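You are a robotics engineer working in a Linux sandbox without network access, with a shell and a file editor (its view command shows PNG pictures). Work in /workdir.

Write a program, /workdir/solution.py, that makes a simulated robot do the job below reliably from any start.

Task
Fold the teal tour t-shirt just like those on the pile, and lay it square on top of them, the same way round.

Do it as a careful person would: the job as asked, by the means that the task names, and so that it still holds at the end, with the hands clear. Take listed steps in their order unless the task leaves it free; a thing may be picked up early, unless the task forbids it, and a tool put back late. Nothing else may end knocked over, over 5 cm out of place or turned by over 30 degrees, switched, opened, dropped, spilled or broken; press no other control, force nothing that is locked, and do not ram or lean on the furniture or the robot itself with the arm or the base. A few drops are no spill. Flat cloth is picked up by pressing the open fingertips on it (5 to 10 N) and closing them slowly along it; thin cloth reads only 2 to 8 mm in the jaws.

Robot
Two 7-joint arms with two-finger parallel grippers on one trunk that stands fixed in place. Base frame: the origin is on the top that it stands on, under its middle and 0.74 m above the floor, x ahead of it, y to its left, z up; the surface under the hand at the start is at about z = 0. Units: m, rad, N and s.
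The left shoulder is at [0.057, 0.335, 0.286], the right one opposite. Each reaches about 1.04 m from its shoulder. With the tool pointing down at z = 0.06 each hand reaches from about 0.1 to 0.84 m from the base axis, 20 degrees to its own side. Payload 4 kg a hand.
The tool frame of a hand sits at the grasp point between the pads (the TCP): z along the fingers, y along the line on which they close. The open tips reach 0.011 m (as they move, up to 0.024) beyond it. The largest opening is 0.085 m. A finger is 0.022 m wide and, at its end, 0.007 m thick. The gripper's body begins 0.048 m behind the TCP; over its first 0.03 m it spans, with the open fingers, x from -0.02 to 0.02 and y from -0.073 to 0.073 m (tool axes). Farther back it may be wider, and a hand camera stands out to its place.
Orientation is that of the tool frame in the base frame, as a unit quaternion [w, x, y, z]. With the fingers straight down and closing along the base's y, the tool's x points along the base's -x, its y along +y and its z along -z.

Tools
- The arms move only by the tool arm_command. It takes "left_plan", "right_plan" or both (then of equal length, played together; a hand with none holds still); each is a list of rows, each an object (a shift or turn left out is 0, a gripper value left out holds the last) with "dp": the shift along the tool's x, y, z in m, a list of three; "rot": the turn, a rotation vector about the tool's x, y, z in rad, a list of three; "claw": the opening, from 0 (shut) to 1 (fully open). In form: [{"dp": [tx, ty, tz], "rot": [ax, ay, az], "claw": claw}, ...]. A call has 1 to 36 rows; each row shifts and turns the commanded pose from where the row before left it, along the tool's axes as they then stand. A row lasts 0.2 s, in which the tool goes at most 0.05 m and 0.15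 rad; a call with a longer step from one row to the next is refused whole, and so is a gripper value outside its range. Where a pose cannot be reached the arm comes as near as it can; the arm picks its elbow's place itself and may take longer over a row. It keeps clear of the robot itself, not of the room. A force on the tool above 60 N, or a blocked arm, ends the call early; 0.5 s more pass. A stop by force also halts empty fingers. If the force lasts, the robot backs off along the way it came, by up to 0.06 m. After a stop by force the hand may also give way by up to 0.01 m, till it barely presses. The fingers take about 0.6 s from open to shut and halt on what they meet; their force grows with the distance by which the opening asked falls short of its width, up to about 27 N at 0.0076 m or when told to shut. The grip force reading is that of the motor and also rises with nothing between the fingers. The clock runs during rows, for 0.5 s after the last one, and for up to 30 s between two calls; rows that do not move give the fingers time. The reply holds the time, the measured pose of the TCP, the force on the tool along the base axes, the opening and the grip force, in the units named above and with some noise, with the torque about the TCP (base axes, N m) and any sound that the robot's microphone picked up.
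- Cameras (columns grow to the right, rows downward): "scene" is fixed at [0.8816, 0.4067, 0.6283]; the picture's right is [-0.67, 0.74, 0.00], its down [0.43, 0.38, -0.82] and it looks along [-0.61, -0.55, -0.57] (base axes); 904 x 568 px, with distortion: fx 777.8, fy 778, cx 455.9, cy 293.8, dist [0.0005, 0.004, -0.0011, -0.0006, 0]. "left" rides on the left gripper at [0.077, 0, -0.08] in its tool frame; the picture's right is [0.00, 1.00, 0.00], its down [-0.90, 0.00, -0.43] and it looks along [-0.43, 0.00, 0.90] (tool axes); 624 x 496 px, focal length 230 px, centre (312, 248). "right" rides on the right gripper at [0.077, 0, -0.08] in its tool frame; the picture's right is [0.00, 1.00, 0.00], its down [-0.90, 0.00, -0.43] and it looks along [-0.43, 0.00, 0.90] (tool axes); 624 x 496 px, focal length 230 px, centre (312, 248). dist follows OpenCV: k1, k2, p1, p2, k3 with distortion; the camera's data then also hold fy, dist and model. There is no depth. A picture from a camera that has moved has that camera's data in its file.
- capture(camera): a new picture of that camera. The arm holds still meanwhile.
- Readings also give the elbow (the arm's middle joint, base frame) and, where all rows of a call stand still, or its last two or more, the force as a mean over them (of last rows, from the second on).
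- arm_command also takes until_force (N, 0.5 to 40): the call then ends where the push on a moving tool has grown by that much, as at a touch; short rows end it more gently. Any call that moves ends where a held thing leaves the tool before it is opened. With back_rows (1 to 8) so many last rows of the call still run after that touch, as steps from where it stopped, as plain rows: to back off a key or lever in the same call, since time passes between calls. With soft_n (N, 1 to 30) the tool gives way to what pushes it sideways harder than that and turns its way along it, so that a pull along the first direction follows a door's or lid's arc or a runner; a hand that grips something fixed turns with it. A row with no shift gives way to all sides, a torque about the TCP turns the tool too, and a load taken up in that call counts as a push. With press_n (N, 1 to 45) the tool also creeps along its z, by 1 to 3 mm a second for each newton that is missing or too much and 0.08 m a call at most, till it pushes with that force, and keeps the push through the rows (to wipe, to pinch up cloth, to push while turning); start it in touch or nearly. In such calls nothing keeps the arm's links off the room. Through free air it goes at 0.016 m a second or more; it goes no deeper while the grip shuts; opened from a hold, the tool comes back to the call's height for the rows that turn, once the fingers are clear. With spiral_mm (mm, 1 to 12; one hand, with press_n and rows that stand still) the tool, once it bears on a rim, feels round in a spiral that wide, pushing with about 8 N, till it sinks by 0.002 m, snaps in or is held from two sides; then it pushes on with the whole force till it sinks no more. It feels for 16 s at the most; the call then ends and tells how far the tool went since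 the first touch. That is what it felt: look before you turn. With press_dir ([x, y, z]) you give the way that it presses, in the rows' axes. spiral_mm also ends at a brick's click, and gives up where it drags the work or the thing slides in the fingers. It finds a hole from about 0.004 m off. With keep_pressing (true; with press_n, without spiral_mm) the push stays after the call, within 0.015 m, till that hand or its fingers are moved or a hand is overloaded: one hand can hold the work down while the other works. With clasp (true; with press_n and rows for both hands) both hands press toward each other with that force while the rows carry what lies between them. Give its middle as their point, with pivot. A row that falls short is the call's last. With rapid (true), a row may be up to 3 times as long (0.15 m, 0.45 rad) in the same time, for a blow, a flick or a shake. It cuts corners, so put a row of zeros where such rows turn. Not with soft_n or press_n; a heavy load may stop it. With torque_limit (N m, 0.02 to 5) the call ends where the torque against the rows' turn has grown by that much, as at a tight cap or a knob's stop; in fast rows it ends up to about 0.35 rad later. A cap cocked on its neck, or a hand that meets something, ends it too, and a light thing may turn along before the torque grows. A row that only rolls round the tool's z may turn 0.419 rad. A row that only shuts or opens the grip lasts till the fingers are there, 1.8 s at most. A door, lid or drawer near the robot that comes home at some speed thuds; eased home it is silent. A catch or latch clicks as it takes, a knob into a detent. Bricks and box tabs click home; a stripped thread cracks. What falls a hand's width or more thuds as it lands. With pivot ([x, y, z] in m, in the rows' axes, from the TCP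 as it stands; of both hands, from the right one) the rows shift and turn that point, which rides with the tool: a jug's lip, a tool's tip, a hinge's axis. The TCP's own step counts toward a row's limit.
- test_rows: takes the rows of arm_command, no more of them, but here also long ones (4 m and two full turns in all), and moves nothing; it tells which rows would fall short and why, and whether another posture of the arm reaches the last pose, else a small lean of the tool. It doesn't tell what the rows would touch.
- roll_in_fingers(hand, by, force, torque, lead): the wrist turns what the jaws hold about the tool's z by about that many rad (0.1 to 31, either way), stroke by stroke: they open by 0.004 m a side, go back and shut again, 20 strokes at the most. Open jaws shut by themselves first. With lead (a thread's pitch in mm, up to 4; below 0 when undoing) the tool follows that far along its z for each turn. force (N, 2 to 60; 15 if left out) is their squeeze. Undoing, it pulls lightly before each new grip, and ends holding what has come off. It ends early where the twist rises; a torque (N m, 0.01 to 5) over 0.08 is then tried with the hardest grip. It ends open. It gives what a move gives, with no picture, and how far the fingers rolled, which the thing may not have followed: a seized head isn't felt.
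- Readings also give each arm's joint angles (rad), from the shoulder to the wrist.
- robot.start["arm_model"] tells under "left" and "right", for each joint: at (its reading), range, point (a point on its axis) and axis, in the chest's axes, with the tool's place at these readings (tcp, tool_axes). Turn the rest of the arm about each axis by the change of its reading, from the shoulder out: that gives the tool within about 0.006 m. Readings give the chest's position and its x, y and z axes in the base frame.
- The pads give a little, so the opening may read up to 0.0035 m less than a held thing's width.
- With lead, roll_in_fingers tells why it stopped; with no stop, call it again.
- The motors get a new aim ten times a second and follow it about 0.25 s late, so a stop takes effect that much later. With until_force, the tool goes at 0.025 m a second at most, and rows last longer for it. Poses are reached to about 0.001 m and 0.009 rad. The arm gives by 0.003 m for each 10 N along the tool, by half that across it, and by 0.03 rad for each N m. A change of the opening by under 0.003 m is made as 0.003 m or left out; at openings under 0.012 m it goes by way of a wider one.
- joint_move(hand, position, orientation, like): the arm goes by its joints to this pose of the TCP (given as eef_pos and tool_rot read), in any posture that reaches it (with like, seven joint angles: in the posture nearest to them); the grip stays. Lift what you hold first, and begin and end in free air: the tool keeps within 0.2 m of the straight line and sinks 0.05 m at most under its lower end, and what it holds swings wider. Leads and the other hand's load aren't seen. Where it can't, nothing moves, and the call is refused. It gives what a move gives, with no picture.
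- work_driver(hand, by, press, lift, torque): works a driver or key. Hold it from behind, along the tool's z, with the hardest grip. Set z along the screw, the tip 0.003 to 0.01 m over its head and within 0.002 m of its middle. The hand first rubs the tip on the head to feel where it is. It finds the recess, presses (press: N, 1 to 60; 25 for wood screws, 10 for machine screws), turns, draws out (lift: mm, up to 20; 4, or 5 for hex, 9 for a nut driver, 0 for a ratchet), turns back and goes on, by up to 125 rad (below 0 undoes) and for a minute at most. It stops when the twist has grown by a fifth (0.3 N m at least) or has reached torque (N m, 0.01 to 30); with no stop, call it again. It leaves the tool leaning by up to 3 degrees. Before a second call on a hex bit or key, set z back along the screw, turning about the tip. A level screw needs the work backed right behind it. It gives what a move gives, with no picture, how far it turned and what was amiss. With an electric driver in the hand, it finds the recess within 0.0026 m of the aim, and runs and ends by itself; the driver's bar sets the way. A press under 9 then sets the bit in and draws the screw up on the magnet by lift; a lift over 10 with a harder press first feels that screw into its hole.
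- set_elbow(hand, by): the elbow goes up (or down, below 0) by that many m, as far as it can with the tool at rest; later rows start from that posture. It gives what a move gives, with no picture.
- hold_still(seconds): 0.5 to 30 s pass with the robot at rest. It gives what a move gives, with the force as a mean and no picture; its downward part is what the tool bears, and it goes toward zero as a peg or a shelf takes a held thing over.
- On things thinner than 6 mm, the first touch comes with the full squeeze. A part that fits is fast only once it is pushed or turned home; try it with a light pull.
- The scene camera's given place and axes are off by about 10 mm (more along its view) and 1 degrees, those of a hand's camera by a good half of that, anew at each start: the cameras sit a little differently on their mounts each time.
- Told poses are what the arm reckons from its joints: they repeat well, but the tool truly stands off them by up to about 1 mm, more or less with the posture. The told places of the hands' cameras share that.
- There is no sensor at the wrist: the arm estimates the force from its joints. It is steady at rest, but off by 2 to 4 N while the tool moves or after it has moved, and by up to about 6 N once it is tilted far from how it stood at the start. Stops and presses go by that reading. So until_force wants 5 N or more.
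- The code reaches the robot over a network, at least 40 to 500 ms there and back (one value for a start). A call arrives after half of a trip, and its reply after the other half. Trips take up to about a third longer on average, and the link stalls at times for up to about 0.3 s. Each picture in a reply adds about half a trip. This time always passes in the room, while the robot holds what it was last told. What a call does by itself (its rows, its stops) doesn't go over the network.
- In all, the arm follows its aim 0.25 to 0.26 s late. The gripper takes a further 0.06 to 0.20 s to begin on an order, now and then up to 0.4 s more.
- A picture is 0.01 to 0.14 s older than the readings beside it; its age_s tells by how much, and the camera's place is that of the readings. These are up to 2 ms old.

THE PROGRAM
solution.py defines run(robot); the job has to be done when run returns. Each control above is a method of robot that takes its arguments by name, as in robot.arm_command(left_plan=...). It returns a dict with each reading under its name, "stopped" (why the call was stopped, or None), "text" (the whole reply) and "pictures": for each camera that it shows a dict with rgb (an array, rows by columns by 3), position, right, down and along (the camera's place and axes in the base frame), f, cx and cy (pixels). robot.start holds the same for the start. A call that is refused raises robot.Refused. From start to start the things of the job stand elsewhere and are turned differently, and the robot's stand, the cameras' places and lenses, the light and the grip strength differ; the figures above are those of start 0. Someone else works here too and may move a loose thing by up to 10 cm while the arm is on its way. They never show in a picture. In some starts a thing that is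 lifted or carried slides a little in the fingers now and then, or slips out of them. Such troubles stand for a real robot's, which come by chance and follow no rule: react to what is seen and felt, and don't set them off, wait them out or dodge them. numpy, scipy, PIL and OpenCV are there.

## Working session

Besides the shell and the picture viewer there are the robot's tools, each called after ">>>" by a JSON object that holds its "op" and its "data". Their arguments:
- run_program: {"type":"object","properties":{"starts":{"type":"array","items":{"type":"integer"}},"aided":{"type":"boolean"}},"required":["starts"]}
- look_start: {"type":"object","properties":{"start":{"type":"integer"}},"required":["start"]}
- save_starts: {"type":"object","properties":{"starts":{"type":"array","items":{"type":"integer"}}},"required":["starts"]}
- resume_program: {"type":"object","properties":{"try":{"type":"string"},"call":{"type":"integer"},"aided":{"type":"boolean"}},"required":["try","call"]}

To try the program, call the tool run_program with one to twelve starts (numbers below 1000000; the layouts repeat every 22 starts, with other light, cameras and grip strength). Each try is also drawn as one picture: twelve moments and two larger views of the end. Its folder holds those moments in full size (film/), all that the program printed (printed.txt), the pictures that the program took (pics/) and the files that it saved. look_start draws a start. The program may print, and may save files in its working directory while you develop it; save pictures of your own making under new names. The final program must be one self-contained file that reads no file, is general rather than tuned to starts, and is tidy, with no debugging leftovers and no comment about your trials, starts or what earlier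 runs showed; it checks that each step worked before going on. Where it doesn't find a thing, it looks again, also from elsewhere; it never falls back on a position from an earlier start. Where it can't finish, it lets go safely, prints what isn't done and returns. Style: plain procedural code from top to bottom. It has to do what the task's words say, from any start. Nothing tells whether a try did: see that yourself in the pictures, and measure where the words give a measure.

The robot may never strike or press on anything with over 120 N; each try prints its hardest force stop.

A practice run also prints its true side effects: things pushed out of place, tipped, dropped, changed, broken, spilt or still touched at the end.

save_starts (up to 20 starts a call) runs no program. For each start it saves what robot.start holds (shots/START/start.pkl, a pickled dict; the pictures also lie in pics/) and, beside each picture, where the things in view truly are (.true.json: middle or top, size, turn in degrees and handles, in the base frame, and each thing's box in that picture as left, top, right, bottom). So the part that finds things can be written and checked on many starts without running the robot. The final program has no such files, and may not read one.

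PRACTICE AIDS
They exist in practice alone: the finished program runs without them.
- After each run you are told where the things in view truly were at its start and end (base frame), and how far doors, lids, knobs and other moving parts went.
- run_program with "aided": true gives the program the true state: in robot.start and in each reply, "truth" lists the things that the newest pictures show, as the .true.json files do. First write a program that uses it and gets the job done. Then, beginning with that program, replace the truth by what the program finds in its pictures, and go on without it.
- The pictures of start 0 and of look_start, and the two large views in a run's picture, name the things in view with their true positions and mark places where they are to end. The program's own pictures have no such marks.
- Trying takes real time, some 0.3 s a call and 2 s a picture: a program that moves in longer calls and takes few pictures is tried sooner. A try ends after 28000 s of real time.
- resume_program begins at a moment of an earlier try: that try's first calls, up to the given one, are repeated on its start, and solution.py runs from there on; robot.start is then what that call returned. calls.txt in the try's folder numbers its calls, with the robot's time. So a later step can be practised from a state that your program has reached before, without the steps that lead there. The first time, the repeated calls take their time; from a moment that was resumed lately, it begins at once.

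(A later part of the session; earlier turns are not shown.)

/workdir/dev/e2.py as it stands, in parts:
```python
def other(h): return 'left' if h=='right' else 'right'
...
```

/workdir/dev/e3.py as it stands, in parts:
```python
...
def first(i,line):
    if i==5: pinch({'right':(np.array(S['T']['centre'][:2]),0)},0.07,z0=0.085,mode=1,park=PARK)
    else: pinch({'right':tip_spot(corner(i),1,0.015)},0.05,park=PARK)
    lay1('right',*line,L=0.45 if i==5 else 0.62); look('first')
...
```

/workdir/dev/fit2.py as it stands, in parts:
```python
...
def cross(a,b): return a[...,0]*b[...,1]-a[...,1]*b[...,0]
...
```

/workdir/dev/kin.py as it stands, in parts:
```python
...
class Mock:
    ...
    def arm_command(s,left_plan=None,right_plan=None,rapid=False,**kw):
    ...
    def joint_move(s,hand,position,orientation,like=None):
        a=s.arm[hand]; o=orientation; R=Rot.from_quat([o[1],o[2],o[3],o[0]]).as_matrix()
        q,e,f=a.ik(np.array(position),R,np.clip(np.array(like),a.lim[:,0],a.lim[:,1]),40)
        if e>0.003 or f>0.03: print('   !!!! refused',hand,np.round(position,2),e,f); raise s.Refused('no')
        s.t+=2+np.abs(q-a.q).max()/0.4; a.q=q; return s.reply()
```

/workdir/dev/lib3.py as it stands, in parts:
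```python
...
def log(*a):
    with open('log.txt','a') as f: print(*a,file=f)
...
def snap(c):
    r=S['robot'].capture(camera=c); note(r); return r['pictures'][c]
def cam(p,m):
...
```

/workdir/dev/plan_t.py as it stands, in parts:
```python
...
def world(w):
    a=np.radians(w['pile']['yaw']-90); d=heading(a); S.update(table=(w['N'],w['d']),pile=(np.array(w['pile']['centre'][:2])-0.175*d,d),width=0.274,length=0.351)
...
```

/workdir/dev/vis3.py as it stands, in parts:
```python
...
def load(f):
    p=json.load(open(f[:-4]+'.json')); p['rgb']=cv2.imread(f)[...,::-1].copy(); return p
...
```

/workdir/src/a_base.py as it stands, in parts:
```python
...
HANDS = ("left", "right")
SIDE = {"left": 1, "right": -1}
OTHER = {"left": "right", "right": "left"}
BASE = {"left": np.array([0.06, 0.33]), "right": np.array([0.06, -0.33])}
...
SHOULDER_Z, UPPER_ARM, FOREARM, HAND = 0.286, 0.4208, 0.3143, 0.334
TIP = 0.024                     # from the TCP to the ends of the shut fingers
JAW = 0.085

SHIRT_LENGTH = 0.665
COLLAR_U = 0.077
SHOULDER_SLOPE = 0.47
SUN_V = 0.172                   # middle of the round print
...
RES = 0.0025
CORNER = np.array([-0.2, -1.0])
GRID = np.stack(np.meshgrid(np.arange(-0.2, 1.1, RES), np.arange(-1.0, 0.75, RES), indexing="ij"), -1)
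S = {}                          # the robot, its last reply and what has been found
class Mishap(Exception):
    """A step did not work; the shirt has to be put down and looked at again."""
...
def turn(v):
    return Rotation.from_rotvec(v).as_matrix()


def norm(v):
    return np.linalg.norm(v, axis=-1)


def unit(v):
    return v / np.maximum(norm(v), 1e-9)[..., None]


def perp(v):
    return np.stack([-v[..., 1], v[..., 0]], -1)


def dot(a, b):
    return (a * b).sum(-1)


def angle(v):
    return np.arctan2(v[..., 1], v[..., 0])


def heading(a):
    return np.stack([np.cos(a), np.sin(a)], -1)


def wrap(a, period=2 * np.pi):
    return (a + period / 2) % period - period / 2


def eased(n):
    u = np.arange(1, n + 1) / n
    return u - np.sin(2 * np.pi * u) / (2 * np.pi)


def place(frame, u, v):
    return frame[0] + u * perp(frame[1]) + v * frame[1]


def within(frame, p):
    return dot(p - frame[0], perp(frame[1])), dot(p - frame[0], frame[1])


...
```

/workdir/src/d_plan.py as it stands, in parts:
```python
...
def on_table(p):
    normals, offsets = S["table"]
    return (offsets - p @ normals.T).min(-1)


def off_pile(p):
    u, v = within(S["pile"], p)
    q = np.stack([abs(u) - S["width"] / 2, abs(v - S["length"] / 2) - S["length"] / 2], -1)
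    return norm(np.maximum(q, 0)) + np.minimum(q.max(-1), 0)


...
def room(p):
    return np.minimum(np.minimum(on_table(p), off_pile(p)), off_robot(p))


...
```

```bash
cd /workdir; cat > src/b_move.py <<'E'
# ---------------------------------------------------------------- moving

def pose(hand):
    """Place of the fingertips, and the tool's axes."""
    w, x, y, z = S["reply"][hand + "_tool_rot"]
    axes = Rotation.from_quat([x, y, z, w]).as_matrix()
    return np.array(S["reply"][hand + "_eef_pos"], float) + TIP * axes[:, 2], axes


def tip(hand):
    return pose(hand)[0]


def gap(hand):
    return S["reply"][hand + "_finger_gap"]


def holding(hand):
    return 0.0012 < gap(hand) < 0.025


def azimuth(hand, p):
    return angle(p[:2] - BASE[hand])


def twist_of(hand):
    """How far the tool is turned about its own axis, from the plane of its arm."""
    p, axes = pose(hand)
    return wrap(angle(axes[:2, 0] + axes[2, 0] / (1 - axes[2, 2]) * axes[:2, 2]) - azimuth(hand, p))


def ground(p):
    """Height of what lies under p; it rises a little ahead of the pile's edge."""
    return S["top"] * np.clip(1.5 - off_pile(p[..., :2]) / 0.02, 0, 1) if "pile" in S else 0 * p[..., 0]


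def aim(hand, p, twist, lean=0.0):
    """Tool axes at p: as near to the given outward lean as the arm allows."""
    a, t = azimuth(hand, p), np.linspace(-0.6, 1.7, 461)
    out, up = norm(p[:2] - BASE[hand]) - HAND * np.sin(t), p[2] + HAND * np.cos(t) - SHOULDER_Z
    span = np.hypot(out, up)
    bend = np.arccos(np.clip((FOREARM ** 2 + span ** 2 - UPPER_ARM ** 2) / (2 * FOREARM * span), -1, 1))
    wrist = np.arctan2(up, out) - bend + np.pi / 2 - t
    strain = np.maximum([span - 0.705, 0.27 - span, 0.5 * (0.14 - out), 0.2 * (wrist - 1.9)], 0).sum(0)
    lean = t[(0.02 * abs(t - lean) + strain).argmin()]
    return turn(-lean * np.r_[perp(heading(a)), 0]) @ turn([0, 0, a + twist]) @ np.diag([1.0, -1.0, -1.0])


def sunk(p, axes):
    """How deep the gripper's body would be in the table or the pile."""
    body = p + BODY @ axes.T
    return max(0.0, (ground(body) + 0.006 - body[:, 2]).max())


def goal(hand, p, twist, opening=None, lean=0.0):
    """The pose nearest to p that is in reach and clear of the table and the pile."""
    out = p[:2] - BASE[hand]
    far = np.sqrt(ARM_REACH ** 2 - (p[2] - SHOULDER_Z) ** 2)
    p = np.r_[BASE[hand] + unit(out) * np.clip(norm(out), np.interp(p[2], [0.3, 0.45, 0.8], [0.15, 0.22, 0.28]), far), p[2]]
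    p[2] = max(p[2], ground(p) + 0.012)
    axes = aim(hand, p, np.clip(twist, -2.8, 2.8), lean)
    return p + [0, 0, sunk(p, axes)], axes, opening


def shifted(hand, by, opening=None):
    p, axes = pose(hand)
    return p + by, axes, opening


def move(legs, step=0.13, **options):
    """Go through legs, each a dict of hand: (fingertips, axes, opening), in rows of at most step."""
    hands = [h for h in HANDS if any(h in leg for leg in legs)]
    rapid = step > 0.045
    now, plans = {h: pose(h) for h in hands}, {h: [] for h in hands}
    for leg in legs:
        ends = {h: leg.get(h, (*now[h], None)) for h in hands}
        spins = {h: Rotation.from_matrix(now[h][1].T @ ends[h][1]).as_rotvec() for h in hands}
        rows = 1 + int(max(max(norm(ends[h][0] - now[h][0]) / step, norm(spins[h]) / (0.4 if rapid else 0.14))
                           for h in hands))
        for h in hands:
            axes = now[h][1]
            for _ in range(rows):
                turned = axes @ turn(spins[h] / rows)
                shift = axes.T @ ((ends[h][0] - now[h][0]) / rows - TIP * (turned - axes)[:, 2])
                row = {"dp": shift.tolist(), "rot": (spins[h] / rows).tolist()}
                if ends[h][2] is not None:
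                    row["claw"] = float(ends[h][2] / JAW)
                plans[h].append(row)
                axes = turned
            now[h] = ends[h][0], axes
    if rapid:
        options["rapid"] = True
    for i in range(0, len(plans[hands[0]]), 36):
        S["reply"] = S["robot"].arm_command(**{h + "_plan": plans[h][i:i + 36] for h in hands}, **options)
        stopped = S["reply"]["stopped"]
        if stopped and ("left the tool" in stopped or "until_force" not in options):
            raise Mishap(stopped)


def posture(hand, p, axes):
    """Joint angles, roughly, that reach this pose with the elbow up."""
    wrist = p - HAND * axes[:, 2] - np.r_[BASE[hand], SHOULDER_Z]
    a, span = angle(wrist), np.clip(norm(wrist), 0.25, 0.73)
    shoulder = (np.arctan2(norm(wrist[:2]), wrist[2])
                - np.arccos((UPPER_ARM ** 2 + span ** 2 - FOREARM ** 2) / (2 * UPPER_ARM * span)))
    elbow = np.pi - np.arccos((UPPER_ARM ** 2 + FOREARM ** 2 - span ** 2) / (2 * UPPER_ARM * FOREARM))
    lean = np.arctan2(axes[:2, 2] @ heading(a), -axes[2, 2])
    twist = np.arctan2(-axes[:2, 1] @ -heading(a) / max(np.cos(lean), 0.2), -axes[:2, 1] @ perp(heading(a)))
    return [float(q) for q in (-SIDE[hand] * a, shoulder, 0, elbow, 0, np.pi - shoulder - elbow - lean, -SIDE[hand] * twist)]


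def travel(goals):
    """Bring empty hands to their goals through free air."""
    low = {h: goal(h, np.r_[tip(h)[:2], S["top"] + 0.13], twist_of(h)) for h in goals if tip(h)[2] < S["top"] + 0.09}
    if low:
        move([low])
    todo = sorted(goals, key=lambda h: -norm(goals[h][0] - tip(OTHER[h])))
    for hand in todo * 2:
        p, axes = goals[hand][:2]
        if hand not in todo:
            continue
        x, y, z, w = Rotation.from_matrix(axes).as_quat().tolist()
        try:
            S["reply"] = S["robot"].joint_move(hand=hand, position=(p - TIP * axes[:, 2]).tolist(),
                                               orientation=[w, x, y, z], like=posture(hand, p, axes))
        except S["robot"].Refused:
            continue
        if S["reply"]["stopped"]:
            raise Mishap(S["reply"]["stopped"])
        todo = [h for h in todo if h != hand]
    if todo:
        move([{h: goals[h] for h in todo}])


def parked(hand):
    return goal(hand, np.array([0.3, SIDE[hand] * 0.62, 0.45]), np.clip(twist_of(hand), -1.5, 1.5), JAW)


def grip_pose(hand, spot, closing, later=0.0, beside=None):
    """Pose in which both fingertips touch the cloth at spot and close about along closing. The tool is
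    to be turned by later afterwards; the other hand may be at work beside it."""
    options = []
    for twist in np.arange(-2.6, 2.61, 0.04):
        axes = aim(hand, spot, twist)
        p = spot + [0, 0, 0.02 * abs(axes[2, 1]) + 0.008 * abs(axes[2, 0])]
        cost = (abs(wrap(angle(axes[:, 1]) - angle(closing), np.pi)) + 6 * abs(axes[2, 1]) + 80 * sunk(p, axes)
                + 0.03 * abs(twist + later / 2) + 2 * max(0, abs(twist + later) - 2.6))
        if beside is not None:
            cost += 3 * max(0, 0.16 - norm(spot[:2] + 0.08 * axes[:2, 0] - beside[:2]))
        options.append((cost, p, axes))
    return min(options, key=lambda option: option[0])[1:]


def pinch(poses, opening=0.04, least=0.0018):
    """Press the open fingertips on the cloth and close them along it, till each hand holds at least so much."""
    def at(hand, width, up, wiggle=0.0):
        p, axes = poses[hand]
        short = 0.057 - np.sqrt(0.057 ** 2 - (width / 2 - 0.0063) ** 2)     # open fingers end short of shut ones
        return p + short * axes[:, 2] + [0, 0, up], axes @ turn([0, 0, wiggle]), width

    hands = list(poses)
    travel({h: at(h, opening, S["top"] + 0.09) for h in hands})
    move([{h: at(h, opening, S["top"] + 0.015) for h in hands}], 0.04)
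    for deeper in (0.0, 0.001, 0.002):
        down = [{h: at(h, opening, up) for h in hands} for up in (0.012, 0.012, 0.006, -deeper)]
        shut = [{h: at(h, opening * (1 - i / 7), 0.001 * i / 7 - deeper, 0.015 * (-1) ** i) for h in hands}
                for i in range(1, 8)]
        move(down + shut + [{}], 0.012)
        hands = [h for h in hands if gap(h) < least]
        if not hands:
            return
        opening = 0.05
        move([{h: shifted(h, [0, 0, 0.002], opening) for h in hands}, {}], 0.012)
    raise Mishap("the fingers caught no cloth")


def let_go(hands, away=np.zeros(2)):
    move([{h: shifted(h, [0, 0, 0.002], 0.04) for h in hands}, {h: shifted(h, [0, 0, 0.004]) for h in hands}, {},
          {h: shifted(h, np.r_[away, 0.05]) for h in hands}, {h: shifted(h, np.r_[away, 0.09], JAW) for h in hands}], 0.03)


def line():
    """Middle (x, y, z), direction from right to left and length of the line between the hands."""
    left, right = tip("left"), tip("right")
    return np.r_[(left + right) / 2, np.pi / 2 + wrap(angle(left - right) - np.pi / 2), norm(left - right)]


def sweep(lines, step=0.13):
    """Take the line between the hands through these; the tools turn with it."""
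    turned = line()[3]
    yaw = {h: twist_of(h) + azimuth(h, tip(h)) - turned for h in HANDS}
    legs = []
    for x, y, z, a, width in lines:
        ends = {h: np.r_[[x, y] + SIDE[h] * width / 2 * heading(a), z] for h in HANDS}
        for h in HANDS * 2:     # where one hand falls short, the other must not pull away from it
            ends[h] = goal(h, ends[h], 0)[0]
            between = ends[OTHER[h]] - ends[h]
            ends[OTHER[h]] = ends[h] + unit(between) * min(norm(between), width)
        legs.append({h: goal(h, ends[h], yaw[h] + a - azimuth(h, ends[h])) for h in HANDS})
    move(legs, step)
    if not all(holding(h) for h in HANDS):
        raise Mishap("the cloth slipped out of the fingers")


def glide(end, rows):
    start = line()
    sweep([start + (end - start) * share for share in eased(rows)])


def lay(end, outward, track):
    """Carry the cloth to the start of the track, follow it and let go. The track is a list of
    (distance outward, height) from the line end."""
    track = np.array(track, float)
    travelled = np.r_[0, np.cumsum(norm(np.diff(track, axis=0)))]
    marks = np.concatenate([np.linspace(a, b, 2 + int((b - a) / 0.042))[1:] for a, b in zip(travelled, travelled[1:])])
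    lines = [end + np.r_[np.interp(t, travelled, track[:, 0]) * outward, np.interp(t, travelled, track[:, 1]), 0, 0]
             for t in np.r_[0, marks]]
    glide(np.r_[lines[0][:2], max(lines[0][2] + 0.03, line()[2] - 0.05), lines[0][3:]], 14)
    sweep(lines, 0.06)
    let_go(HANDS, -0.02 * outward)


E
python3 - <<'E'
import re
s=open('/workdir/src/a_base.py').read()
s=s.replace('''TIP = 0.024                     # from the TCP to the ends of the shut fingers
JAW = 0.085
''','''ARM_REACH = 1.05
TIP = 0.024                     # from the TCP to the ends of the shut fingers
JAW = 0.085
BODY = np.array([[x, y, -0.07] for x in (-0.02, 0.02) for y in (-0.06, 0.06)]   # from the fingertips, tool axes
                + [[x, y, -0.04] for x in (-0.015, 0.015) for y in (-0.05, 0.05)]
                + [[0.105, y, -0.1] for y in (-0.025, 0.025)]
                + [[0.05 * np.cos(a), 0.05 * np.sin(a), z] for a in np.arange(8) * np.pi / 4 for z in (-0.14, -0.33)])
''')
open('/workdir/src/a_base.py','w').write(s)
E
```

```text
(no output)
```

```bash
cd /workdir; python3 - <<'E'
s=open('src/b_move.py').read()
s=s.replace('''def twist_of(hand):
    """How far the tool is turned about its own axis, from the plane of its arm."""
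    p, axes = pose(hand)
    return wrap(angle(axes[:2, 0] + axes[2, 0] / (1 - axes[2, 2]) * axes[:2, 2]) - azimuth(hand, p))
''','''def twist_in(hand, p, axes):
    """How far a tool with these axes is turned about its own z, from the plane of its arm."""
    return wrap(angle(axes[:2, 0] + axes[2, 0] / (1 - axes[2, 2]) * axes[:2, 2]) - azimuth(hand, p))


def twist_of(hand):
    return twist_in(hand, *pose(hand))
''')
s=s.replace('''    twist = np.arctan2(-axes[:2, 1] @ -heading(a) / max(np.cos(lean), 0.2), -axes[:2, 1] @ perp(heading(a)))
    return [float(q) for q in (-SIDE[hand] * a, shoulder, 0, elbow, 0, np.pi - shoulder - elbow - lean, -SIDE[hand] * twist)]
''','''    return [float(q) for q in (-SIDE[hand] * a, shoulder, 0, elbow, 0, np.pi - shoulder - elbow - lean,
                               -SIDE[hand] * twist_in(hand, p, axes))]
''')
open('src/b_move.py','w').write(s)
E
cat > src/c_see.py <<'E'
# ---------------------------------------------------------------- seeing

def capture(hand):
    return hand, S["robot"].capture(camera=hand)["pictures"][hand]


def camera(view, mounts):
    """Place and axes of the view's camera, corrected for how it sits on its mount."""
    hand, picture = view
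    axes = np.stack([picture["right"], picture["down"], picture["along"]], 1)
    return picture["position"] + axes @ mounts[hand][:3], axes @ turn(mounts[hand][3:])


def features(picture):
    grey = cv2.createCLAHE(3, (6, 6)).apply(cv2.cvtColor(picture["rgb"], cv2.COLOR_RGB2GRAY))
    no_fingers = np.full(grey.shape, 255, np.uint8)
    no_fingers[int(picture["cy"]) + 40:] = 0
    points, looks = cv2.SIFT_create(1500, contrastThreshold=0.02, enable_precise_upscale=True).detectAndCompute(grey, no_fingers)
    rays = (np.reshape([p.pt for p in points], (-1, 2)) - [picture["cx"] - 0.5, picture["cy"] - 0.5]) / picture["f"]
    return np.c_[rays, np.ones(len(rays))], looks


def calibrate(views):
    """The errors of the two camera mounts that make the views agree with each other."""
    found, pairs = [features(picture) for _, picture in views], []
    for i, j in itertools.combinations(range(len(views)), 2):
        if min(len(found[i][0]), len(found[j][0])) > 3 and norm(np.subtract(views[i][1]["position"], views[j][1]["position"])) > 0.05:
            same = np.array([(a.queryIdx, a.trainIdx) for a, b in cv2.BFMatcher().knnMatch(found[i][1], found[j][1], 2)
                             if a.distance < 0.75 * b.distance])
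            if len(same) > 3:
                pairs.append((i, j, found[i][0][same[:, 0]], found[j][0][same[:, 1]]))

    def pixels_off(x):
        cameras, off = [camera(view, {"left": x[:6], "right": x[6:]}) for view in views], []
        for i, j, a, b in pairs:
            (p, first), (q, second) = cameras[i], cameras[j]
            across_a, across_b = np.cross(q - p, a @ first.T), np.cross(b @ second.T, q - p)
            off.append(views[i][1]["f"] * dot(across_a, b @ second.T)
                       / np.hypot(norm((across_a @ second)[:, :2]), norm((across_b @ first)[:, :2])))
        return off

    x, likely = np.zeros(12), np.tile([0.005] * 3 + [0.01] * 3, 2)
    for gate, scale in ((14, 3), (4, 1), (1.5, 0.4)):
        pairs = [(i, j, a[abs(off) < gate], b[abs(off) < gate]) for (i, j, a, b), off in zip(pairs, pixels_off(x))]
        x = least_squares(lambda x: np.concatenate(pixels_off(x) + [0.5 * x / likely]), x,
                          x_scale=likely, loss="cauchy", f_scale=scale).x
    return {"left": x[:6], "right": x[6:]}


def from_above(view, z, grid=GRID):
    """The view's colours at the points of a level grid."""
    (origin, axes), picture = camera(view, S["mounts"]), view[1]
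    rays = (grid - origin[:2]) @ axes[:2] + (z - origin[2]) * axes[2]
    pixels = rays[..., :2] / np.maximum(rays[..., 2:], 1e-3) * picture["f"] + [picture["cx"] - 0.5, picture["cy"] - 0.5]
    image = cv2.remap(picture["rgb"], np.clip(pixels, -9, 2000).astype(np.float32), None, cv2.INTER_LINEAR)
    return cv2.GaussianBlur(image.astype(np.float32), (0, 0), 0.7) + 1


def tints(image):
    """Logarithms of red, green and blue, measured against the table's wood."""
    warm = image[(image[..., 0] > 1.25 * image[..., 2]) & (image[..., 0] > 50)]
    if len(warm) < 100:
        raise Mishap("the table is not in view")
    wood = np.median(warm[warm[:, 0] > 0.65 * np.percentile(warm[::7, 0], 90)][::7], 0)
    return np.moveaxis(np.log(image / wood), -1, 0)


def materials(image):
    """Masks of teal cloth, gold ink and wood."""
    r, g, b = tints(image)
    teal = ndi.binary_opening((r - g < -0.42) & (r - b < -0.7) & (g > -1.9))
    teal |= ndi.binary_dilation(teal, iterations=2) & (r - b < -0.4) & (r - g < -0.22)
    gold = (g - b > 0.2) & (r - b > 0.2) & (g > -0.15)
    return teal, gold, (abs(r - b) < 0.4) & (abs(r - g) < 0.2) & (g > -1.1) & ~gold


def solid(mask):
    mask = ndi.binary_opening(mask)
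    return ndi.binary_fill_holes(mask | ndi.binary_closing(mask, iterations=3))


def contour(mask):
    outlines = cv2.findContours(mask.astype(np.uint8), cv2.RETR_EXTERNAL, cv2.CHAIN_APPROX_NONE)[0]
    return max(outlines, key=len)[:, 0, ::-1] * RES + CORNER


def field(values):
    return lambda p: ndi.map_coordinates(values, np.moveaxis((p - CORNER) / RES, -1, 0), order=1, mode="nearest")


def distance_to(mask):
    """A function that tells how far points lie outside the mask (below 0: inside)."""
    outside, inside = [cv2.distanceTransform(m.astype(np.uint8), cv2.DIST_L2, cv2.DIST_MASK_PRECISE) for m in (~mask, mask)]
    return field(cv2.GaussianBlur(outside - inside - 0.5 * np.sign(outside - inside), (0, 0), 0.8) * RES)


def find_table(views):
    """Outward normals and offsets of the table's four edges."""
    grid = np.stack(np.meshgrid(np.arange(-0.95, 1.25, 0.005), np.arange(-1.3, 1.1, 0.005), indexing="ij"), -1)
    votes = 0
    for view in views:
        image = from_above(view, 0.0, grid)
        r, g, b = tints(image)
        votes = votes + ((abs(r - g) < 0.12) & (abs(g - b) < 0.2) & (g > -0.45) | materials(image)[0])
    slope = np.stack(np.gradient(cv2.GaussianBlur(votes.astype(np.float32), (0, 0), 1)), -1)
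    points, slope = grid[norm(slope) > 0.05], slope[norm(slope) > 0.05]
    tables = []
    for a in np.radians(np.arange(0, 90, 0.5)):
        normals = heading(a + np.arange(4) * np.pi / 2)
        edges = np.array([np.histogram(points @ n, 260, (0.1, 1.4), weights=-slope @ n)[0] for n in normals])
        tables.append((edges.max(1).sum(), normals, 0.1025 + 0.005 * edges.argmax(1)))
    return max(tables, key=lambda table: table[0])[1:]


def ink_in(image, mask):
    """How fully each point of the cloth is printed, from 0 to 1."""
    inner = ndi.binary_erosion(mask, iterations=3)
    if not inner.any():
        return np.zeros(mask.shape)
    plain, full = np.percentile(image[inner, 0], [50, 99.5])
    return np.clip((image[..., 0] - 1.5 * plain) / max(full - 1.5 * plain, 10), 0, 1) * inner * (image[..., 0] > 0.9 * image[..., 2])


def find_prints(ink):
    """The frames of the shirts whose print shows: a sun, with lettering below it."""
    disc = np.hypot(*np.mgrid[-12:13, -12:13]) <= 11
    fill, frames = cv2.filter2D(ink, -1, disc / disc.sum()), []
    points, weights = GRID[ink > 0.1], ink[ink > 0.1]
    while fill.max() > 0.6:
        sun = GRID[np.unravel_index(fill.argmax(), fill.shape)]
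        fill[norm(GRID - sun) < 0.12] = 0
        for _ in range(3):
            sun = points[(norm(points - sun) < 0.034) & (weights > 0.5)].mean(0)
        letters = (norm(points - sun) > 0.04) & (norm(points - sun) < 0.135)
        offsets, strength = points[letters] - sun, weights[letters]
        if strength.sum() > 40:
            rough = angle(strength @ offsets)
            rows = [(np.sum(ndi.gaussian_filter1d(np.histogram(offsets @ heading(a), 140, (0, 0.14), weights=strength)[0], 2) ** 2), a)
                    for a in rough + np.radians(np.arange(-10, 10.1, 0.5))]
            down = heading((rough + max(rows)[1]) / 2)
            frames.append((sun - SUN_V * down, down))
    return frames


def top_edge(u):
    """How far the neck or the shoulder lies below the collar's tips."""
    return np.where(abs(u) < COLLAR_U, 0.021 * (1 - (abs(u) / COLLAR_U) ** 2.6), (abs(u) - COLLAR_U) * np.tan(SHOULDER_SLOPE))


def folded_outline(frame, width, length):
    u, v = np.linspace(-1, 1, 15)[:, None] * (width / 2 - 0.015), np.linspace(0.05, length - 0.015, 18)[:, None]
    return np.vstack([place(frame, u, top_edge(u)), place(frame, u, length), place(frame, width / 2, v), place(frame, -width / 2, v)])


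def find_pile(view, near=None):
    """Frame, width and length of the folded shirt whose outline fits best round a print, or None."""
    image = from_above(view, S["top"])
    teal, gold, _ = materials(image)
    mask = solid((teal | gold) & (on_table(GRID) > -0.15))
    distance, fits = distance_to(mask), []

    def misfit(x):
        return np.r_[distance(folded_outline((x[:2], heading(x[2])), x[3], x[4])), 0.1 * (x[3:] - FOLDED)]

    for frame in find_prints(ink_in(image, mask)):
        if near is None or norm(place(frame, 0, SUN_V) - place(near, 0, SUN_V)) < 0.14:
            x = np.r_[frame[0], angle(frame[1]), FOLDED]
            for scale in (0.01, 0.003):
                x = least_squares(misfit, x, loss="cauchy", f_scale=scale, x_scale=[1, 1, 5, 1, 1], max_nfev=30).x
            fits.append((np.median(abs(misfit(x))), (x[:2], heading(x[2])), x[3], x[4]))
    best = min(fits, key=lambda fit: fit[0], default=(1,))
    return best[1:] if best[0] < 0.006 else None


def pile_height(above, views):
    """The height at which the other views show the pile's print where the view from above does."""
    origin, sun = camera(above, S["mounts"])[0], place(S["pile"], 0, SUN_V + 0.03)
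    patch = np.stack(np.meshgrid(*[np.arange(-0.09, 0.09, RES)] * 2, indexing="ij"), -1)

    def agreement(z):
        grid = origin[:2] + (sun + patch - origin[:2]) * (origin[2] - z) / (origin[2] - S["top"])
        reds = [np.maximum(image[..., 0] - image[..., 2], 0).ravel() for image in (from_above(v, z, grid) for v in [above] + views)]
        return sum(max(0, unit(reds[0]) @ unit(red)) ** 8 for red in reds[1:])

    return max(np.arange(0.01, 0.14, 0.001), key=agreement)


def hidden_by_pile(view):
    """Mask of what the pile covers in this view."""
    origin = camera(view, S["mounts"])[0]
    foot = folded_outline(S["pile"], S["width"], S["length"])
    corners = np.vstack([foot, origin[:2] + (foot - origin[:2]) * origin[2] / (origin[2] - S["top"])])
    mask = np.zeros(GRID.shape[:2], np.uint8)
    cv2.fillConvexPoly(mask, cv2.convexHull(np.int32((corners - CORNER)[:, ::-1] / RES + 0.5)), 1)
    return cv2.dilate(mask, cv2.getStructuringElement(cv2.MORPH_ELLIPSE, (13, 13))) > 0


def find_shirt(views, z):
    """What the views show of the shirt beside the pile, or None."""
    images, hidden = [from_above(view, z) for view in views], [hidden_by_pile(view) for view in views]
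    seen = np.array([materials(image) for image in images])
    teal, gold = np.any(seen[:, :2] & ~np.array(hidden)[:, None], 0)
    parts, count = ndi.label(ndi.binary_opening((teal | gold) & ~seen[:, 2].any(0) & (on_table(GRID) > -0.01) & (GRID[..., 0] > -0.1)))
    sizes = np.bincount(parts[ndi.binary_erosion(teal, iterations=4)], minlength=count + 2)[1:]
    if sizes.max() * RES ** 2 < 0.001:
        return None
    mask = solid(parts == 1 + sizes.argmax())
    return {"mask": mask, "points": GRID[mask], "outline": contour(mask), "hidden": np.all(hidden, 0),
            "inks": [ink_in(image, mask & ~covered) for image, covered in zip(images, hidden)]}


def print_frame(shirt):
    frames = [frame for ink in shirt["inks"] for frame in find_prints(ink)[:1]]
    return (np.mean([f[0] for f in frames], 0), unit(np.sum([f[1] for f in frames], 0))) if frames else None


def find_collar(shirt):
    """Fit the neck and both shoulder lines to the shirt's outline. Gives the misfit and
    (x, y, direction, slope of the shoulder at +u, of that at -u, scale of the neck)."""
    distance, outline = distance_to(shirt["mask"]), shirt["outline"]
    neck, run = np.linspace(-0.07, 0.07, 15)[:, None], np.arange(0.008, 0.14, 0.012)[:, None]
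    weights = np.r_[np.full(15, 1.5), np.tile(np.linspace(1, 0.5, len(run)), 2)]

    def misfit(x):
        frame, scale = (x[:, None, :2], heading(x[:, None, 2])), x[:, 5, None, None]
        edge = [place(frame, neck * scale, top_edge(neck))]
        for side, slope in ((1, x[:, 3, None, None]), (-1, x[:, 4, None, None])):
            edge.append(place(frame, side * (COLLAR_U * scale + run * np.cos(slope)), run * np.sin(slope)))
        chest = distance(place(frame, np.array([[-0.05], [0], [0.05]]), 0.07))
        return np.c_[distance(np.concatenate(edge, 1)) * weights, np.maximum(chest + 0.03, 0),
                     0.02 * (x[:, 3:5] - SHOULDER_SLOPE), 0.08 * (x[:, 5] - 1)]

    guesses = []
    for steps in range(46, 74, 4):
        ahead = np.roll(outline, steps, 0)
        for side in (1, -1):
            x = np.c_[(outline + ahead) / 2, angle(outline - ahead) + side * np.pi / 2,
                      np.tile([SHOULDER_SLOPE, SHOULDER_SLOPE, 1], (len(outline), 1))]
            guesses.append(x[abs(norm(outline - ahead) - 2 * COLLAR_U) < 0.012])
    guesses = np.vstack(guesses)
    guesses = guesses[room(guesses[:, :2]) > 0.025]
    if not len(guesses):
        return 1.0, None
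    cost, fits = (np.minimum(abs(misfit(guesses)), 0.012) ** 2).sum(1), []
    for _ in range(4):
        x = guesses[cost.argmin()]
        cost[norm(guesses[:, :2] - x[:2]) < 0.03] = np.inf
        fit = least_squares(lambda x: misfit(x[None])[0], x, loss="soft_l1", f_scale=0.004,
                            x_scale=[1, 1, 10, 10, 10, 10], max_nfev=25)
        fits.append((np.sqrt(np.mean(fit.fun ** 2)), fit.x))
    return min(fits, key=lambda fit: fit[0])


E
python3 - <<'E'
s=open('/workdir/src/a_base.py').read()
s=s.replace("SHIRT_LENGTH = 0.665\n","SHIRT_LENGTH = 0.665\nFOLDED = np.array([0.275, 0.35])    # first guess at the width and length of a folded shirt\n")
open('/workdir/src/a_base.py','w').write(s)
E
cat > dev/see_t.py <<'E'
import pickle,glob,time
exec(''.join(open('src/%s.py'%n).read() for n in('a_base','b_move','c_see','d_plan')))
cal=pickle.load(open('dev/cal.pkl','rb')); W=pickle.load(open('dev/world.pkl','rb')); T=[]
for k in range(22,44):
    D=pickle.load(open(glob.glob('runs/01[01]_start%d'%k)[0]+'/views.pkl','rb')); S.clear(); S['mounts']=cal[k][1]; t=time.time()
    V={(v['name'],v['hand']):(v['hand'],v['pic']) for v in D['views']}
    S['table']=find_table([V[n,h] for n in('look','high') for h in HANDS]); S['top']=0.05; w=W[k-22]; t1=time.time()
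    msg='%d tab %.3f %.3f'%(k-22,abs(S['table'][0]-w['N']).max(),abs(S['table'][1]-w['d'])[[0,1,3]].max())
    r=find_pile(V['look','right'])
    if r is None: print(msg,'NO PILE'); continue
    S['pile'],S['width'],S['length']=r; c0=place(r[0],0,r[2]/2)-w['pile']['centre'][:2]
    r=find_pile(V['out','right'],S['pile']); S['pile'],S['width'],S['length']=r
    S['top']=pile_height(V['out','right'],[V[n,h] for n in('start','side','low','look','high') for h in HANDS])
    r=find_pile(V['out','right'],S['pile']); S['pile'],S['width'],S['length']=r
    u,v=within(S['pile'],np.array(w['pile']['centre'][:2])); t2=time.time()
    sh=find_shirt([V['look',h] for h in HANDS],0.01); t3=time.time()
    print(msg,'coarse',np.round(c0,3),'top %.3f (%.3f) u %.3f v %.3f ang %.1f size %.3f %.3f'%(S['top'],w['pile']['foot_top_z'][1],u,v,np.degrees(wrap(angle(S['pile'][1])-np.radians(w['pile']['yaw']-90))),r[1],r[2]),'heap',np.round(sh['points'].mean(0)-w['heap']['centre'][:2],3),'%.3f'%(len(sh['points'])*RES**2),'t %.1f %.1f %.1f'%(t1-t,t2-t1,t3-t2))
    im=np.uint8(np.clip(from_above(V['look','right'],0.01),0,255)); px=lambda P:np.int32((P-CORNER)[:,::-1]/RES+0.5)
    cv2.polylines(im,[px(sh['outline'])],True,(255,0,0),1)
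    for p in px(folded_outline(*r)): cv2.circle(im,tuple(map(int,p)),1,(255,255,255),-1)
    T.append(cv2.resize(im[160:500,30:500][::-1,::-1,::-1],None,fx=.8,fy=.8,interpolation=cv2.INTER_AREA))
T+=[T[0]*0]*(25-len(T)); cv2.imwrite('pics/s.png',np.vstack([np.hstack(T[i:i+5]) for i in range(0,25,5)]))
E
python3 dev/see_t.py
```

```text
0 tab 0.000 0.000 coarse [-0.003  0.002] top 0.052 (0.059) u -0.001 v 0.171 ang -0.2 size 0.273 0.347 heap [-0.011 -0.005] 0.038 t 0.2 0.6 0.1
1 tab 0.000 0.000 coarse [-0.     0.003] top 0.055 (0.059) u -0.001 v 0.167 ang -0.4 size 0.270 0.344 heap [-0.012  0.   ] 0.038 t 0.2 0.6 0.1Traceback (most recent call last):
  File "/workdir/dev/see_t.py", line 14, in <module>
    r=find_pile(V['out','right'],S['pile']); S['pile'],S['width'],S['length']=r
                                             ^^^^^^^^^^^^^^^^^^^^^^^^^^^^^^^^
TypeError: cannot unpack non-iterable NoneType object
```

```bash
cd /workdir; cat > dev/see_u.py <<'E'
import pickle,glob,time
exec(''.join(open('src/%s.py'%n).read() for n in('a_base','b_move','c_see','d_plan')))
cal=pickle.load(open('dev/cal.pkl','rb')); W=pickle.load(open('dev/world.pkl','rb')); T=[]
for k in range(22,34):
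    D=pickle.load(open(glob.glob('runs/01[01]_start%d'%k)[0]+'/views.pkl','rb')); S.clear(); S['mounts']=cal[k][1]; t=time.time()
    V={(v['name'],v['hand']):(v['hand'],v['pic']) for v in D['views']}; w=W[k-22]; S['table']=w['N'],w['d']; S['top']=0.059
    for n in('look','out'):
        image=from_above(V[n,'right'],0.059); teal,gold,wood=materials(image); mask=solid((teal|gold)&(on_table(GRID)>-0.15)); ink=ink_in(image,mask)
        im=np.uint8(np.clip(image,0,255)); i,j=np.int32((np.array(w['pile']['centre'][:2])-CORNER)/RES); c=lambda a:cv2.getRectSubPix(a,(200,200),(int(j),int(i)))[::-1,::-1]
        vis=np.uint8(np.stack([ink*255,mask*100,mask*100],-1)); T+=[c(im)[...,::-1],c(vis)[...,::-1]]
        print(k,n,len(find_prints(ink)),find_pile(V[n,'right']) is not None)
cv2.imwrite('pics/s.png',np.vstack([np.hstack(T[i:i+8]) for i in range(0,48,8)]))
E
python3 dev/see_u.py | paste -s
```

```text
22 look 1 True	22 out 1 True	23 look 1 True	23 out 1 True	24 look 1 True	24 out 1 True	25 look 1 True	25 out 0 False	26 look 1 True	26 out 1 True	27 look 1 True	27 out 0 False	28 look 1 True	28 out 0 False	29 look 1 True	29 out 1 True	30 look 1 True	30 out 3 True	31 look 1 True	31 out 0 False	32 look 1 True	32 out 1 True	33 look 1 True	33 out 1 True
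```

View /workdir/pics/s.png

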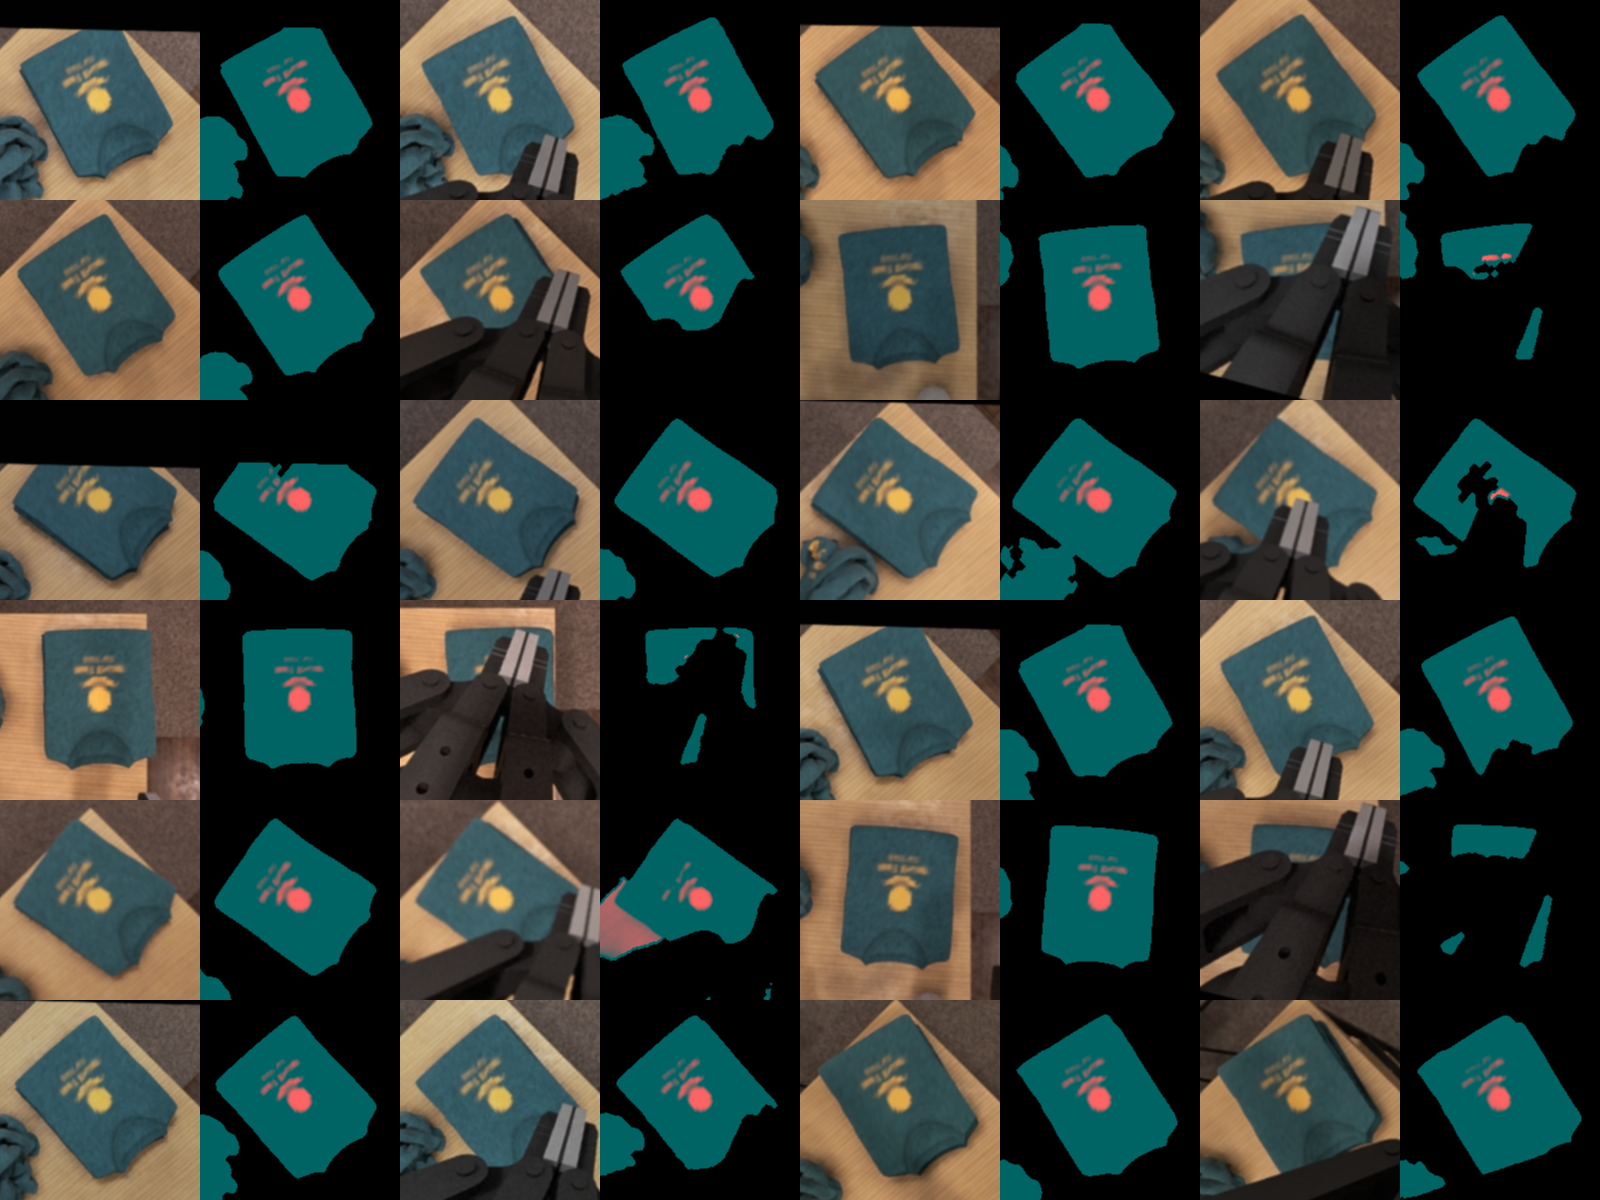

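```bash
cd /workdir; python3 - <<'E'
s=open('src/c_see.py').read()
a=s.index('def tints(image):'); b=s.index('def solid(')
s=s[:a]+'''def tints(image, table):
    """Logarithms of red, green and blue, measured against the wood within the mask table."""
    wood = image[table & (image[..., 0] > 1.25 * image[..., 2]) & (image[..., 0] > 60)]
    if len(wood) < 100:
        raise Mishap("the table is not in view")
    return np.moveaxis(np.log(image / np.median(wood[::5], 0)), -1, 0)


def materials(image, table):
    """Masks of teal cloth, gold ink and wood."""
    r, g, b = tints(image, table)
    teal = ndi.binary_opening((r - g < -0.42) & (r - b < -0.7) & (g > -1.9))
    teal |= ndi.binary_dilation(teal, iterations=2) & (r - b < -0.4) & (r - g < -0.22)
    gold = (g - b > 0.2) & (r - b > 0.2) & (g > -0.15)
    return teal, gold, (abs(r - b) < 0.4) & (abs(r - g) < 0.2) & (g > -1.1) & ~gold


'''+s[b:]
s=s.replace('''    votes = 0
''','''    votes, ahead = 0, norm(grid - [0.2, -0.1]) < 0.2
''').replace("tints(image)\n        votes","tints(image, ahead)\n        votes").replace("| materials(image)[0])","| materials(image, ahead)[0])")
s=s.replace("teal, gold, _ = materials(image)","teal, gold, _ = materials(image, on_table(GRID) > 0.03)").replace("[materials(image) for image in images]","[materials(image, on_table(GRID) > 0.03) for image in images]")
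open('src/c_see.py','w').write(s)
E
sed -i "s/V\['out','right'\]/V['look','right']/g; s/for n in('start','side','low','look','high')/for n in('start','side','low','high')/" dev/see_t.py; python3 dev/see_t.py
```

```text
0 tab 0.000 0.000 coarse [-0.003  0.002] top 0.051 (0.059) u -0.004 v 0.182 ang 0.8 size 0.277 0.360 heap [-0.011 -0.005] 0.038 t 0.2 0.5 0.1
1 tab 0.000 0.000 coarse [-0.     0.003] top 0.055 (0.059) u -0.004 v 0.181 ang 0.5 size 0.277 0.360 heap [-0.012  0.   ] 0.039 t 0.2 0.5 0.1
2 tab 0.006 0.010 coarse [0.001 0.   ] top 0.057 (0.059) u -0.000 v 0.178 ang 1.3 size 0.271 0.356 heap [-0.011 -0.004] 0.041 t 0.2 0.6 0.1
3 tab 0.000 0.005 coarse [0.001 0.002] top 0.057 (0.059) u -0.002 v 0.175 ang 1.1 size 0.271 0.354 heap [-0.012  0.01 ] 0.038 t 0.2 0.5 0.1
4 tab 0.000 0.000 coarse [-0.005 -0.   ] top 0.054 (0.059) u -0.005 v 0.184 ang -0.0 size 0.285 0.362 heap [-0.008  0.003] 0.040 t 0.2 0.6 0.1
5 tab 0.000 0.000 coarse [-0.002  0.   ] top 0.054 (0.059) u -0.003 v 0.179 ang 0.3 size 0.282 0.356 heap [-0.022 -0.004] 0.035 t 0.2 0.5 0.1
6 tab 0.000 0.005 coarse [-0.     0.001] top 0.053 (0.059) u -0.001 v 0.178 ang 0.8 size 0.278 0.355 heap [-0.016  0.007] 0.036 t 0.2 0.5 0.1
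7 tab 0.000 0.000 coarse [-0.003  0.003] top 0.058 (0.059) u -0.007 v 0.182 ang 0.6 size 0.278 0.358 heap [-0.012 -0.004] 0.038 t 0.2 0.5 0.1
8 tab 0.000 0.000 coarse [-0.002  0.   ] top 0.055 (0.059) u -0.002 v 0.180 ang 0.8 size 0.271 0.356 heap [-0.013  0.002] 0.039 t 0.2 0.5 0.1
9 tab 0.000 0.010 coarse [0.001 0.001] top 0.054 (0.059) u -0.002 v 0.177 ang 0.5 size 0.272 0.356 heap [-0.015  0.005] 0.037 t 0.2 0.5 0.1
10 tab 0.000 0.000 coarse [-0.003 -0.002] top 0.051 (0.059) u -0.001 v 0.185 ang 0.8 size 0.276 0.362 heap [-0.01  -0.006] 0.038 t 0.2 0.5 0.1
11 tab 0.000 0.000 coarse [-0.005 -0.002] top 0.055 (0.059) u 0.001 v 0.193 ang 0.1 size 0.275 0.372 heap [-0.012  0.003] 0.042 t 0.2 0.6 0.1
12 tab 0.000 0.005 coarse [-0.001  0.002] top 0.054 (0.059) u -0.002 v 0.177 ang 0.5 size 0.272 0.354 heap [-0.01   0.013] 0.037 t 0.2 0.6 0.1
13 tab 0.000 0.000 coarse [-0.001  0.001] top 0.054 (0.059) u -0.002 v 0.183 ang 1.1 size 0.279 0.364 heap [-0.011  0.002] 0.040 t 0.2 0.6 0.1
14 tab 0.000 0.000 coarse [-0.002  0.001] top 0.055 (0.059) u -0.002 v 0.179 ang 0.8 size 0.271 0.355 heap [-0.013  0.002] 0.038 t 0.2 0.6 0.1
15 tab 0.000 0.000 coarse [-0.005  0.004] top 0.054 (0.059) u -0.009 v 0.177 ang 0.6 size 0.289 0.355 heap [-0.024  0.001] 0.034 t 0.2 0.6 0.1
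16 tab 0.000 0.000 coarse [-0.002  0.001] top 0.056 (0.059) u -0.004 v 0.181 ang 0.9 size 0.276 0.358 heap [-0.012 -0.   ] 0.039 t 0.2 0.6 0.1
17 tab 0.000 0.000 coarse [-0.005  0.002] top 0.050 (0.059) u -0.005 v 0.181 ang 1.0 size 0.281 0.358 heap [-0.016 -0.003] 0.036 t 0.2 0.6 0.1
18 tab 0.000 0.015 coarse [-0.005  0.001] top 0.052 (0.059) u -0.005 v 0.182 ang 0.7 size 0.283 0.359 heap [-0.015 -0.002] 0.038 t 0.2 0.6 0.1
19 tab 0.000 0.005 coarse [-0.001  0.001] top 0.055 (0.059) u -0.001 v 0.179 ang 0.8 size 0.272 0.356 heap [-0.011  0.006] 0.039 t 0.2 0.6 0.1
20 tab 0.000 0.000 NO PILE
21 tab 0.000 0.005 coarse [-0.001  0.007] top 0.055 (0.059) u -0.011 v 0.177 ang 0.7 size 0.297 0.353 heap [-0.007 -0.   ] 0.041 t 0.2 0.6 0.1
```

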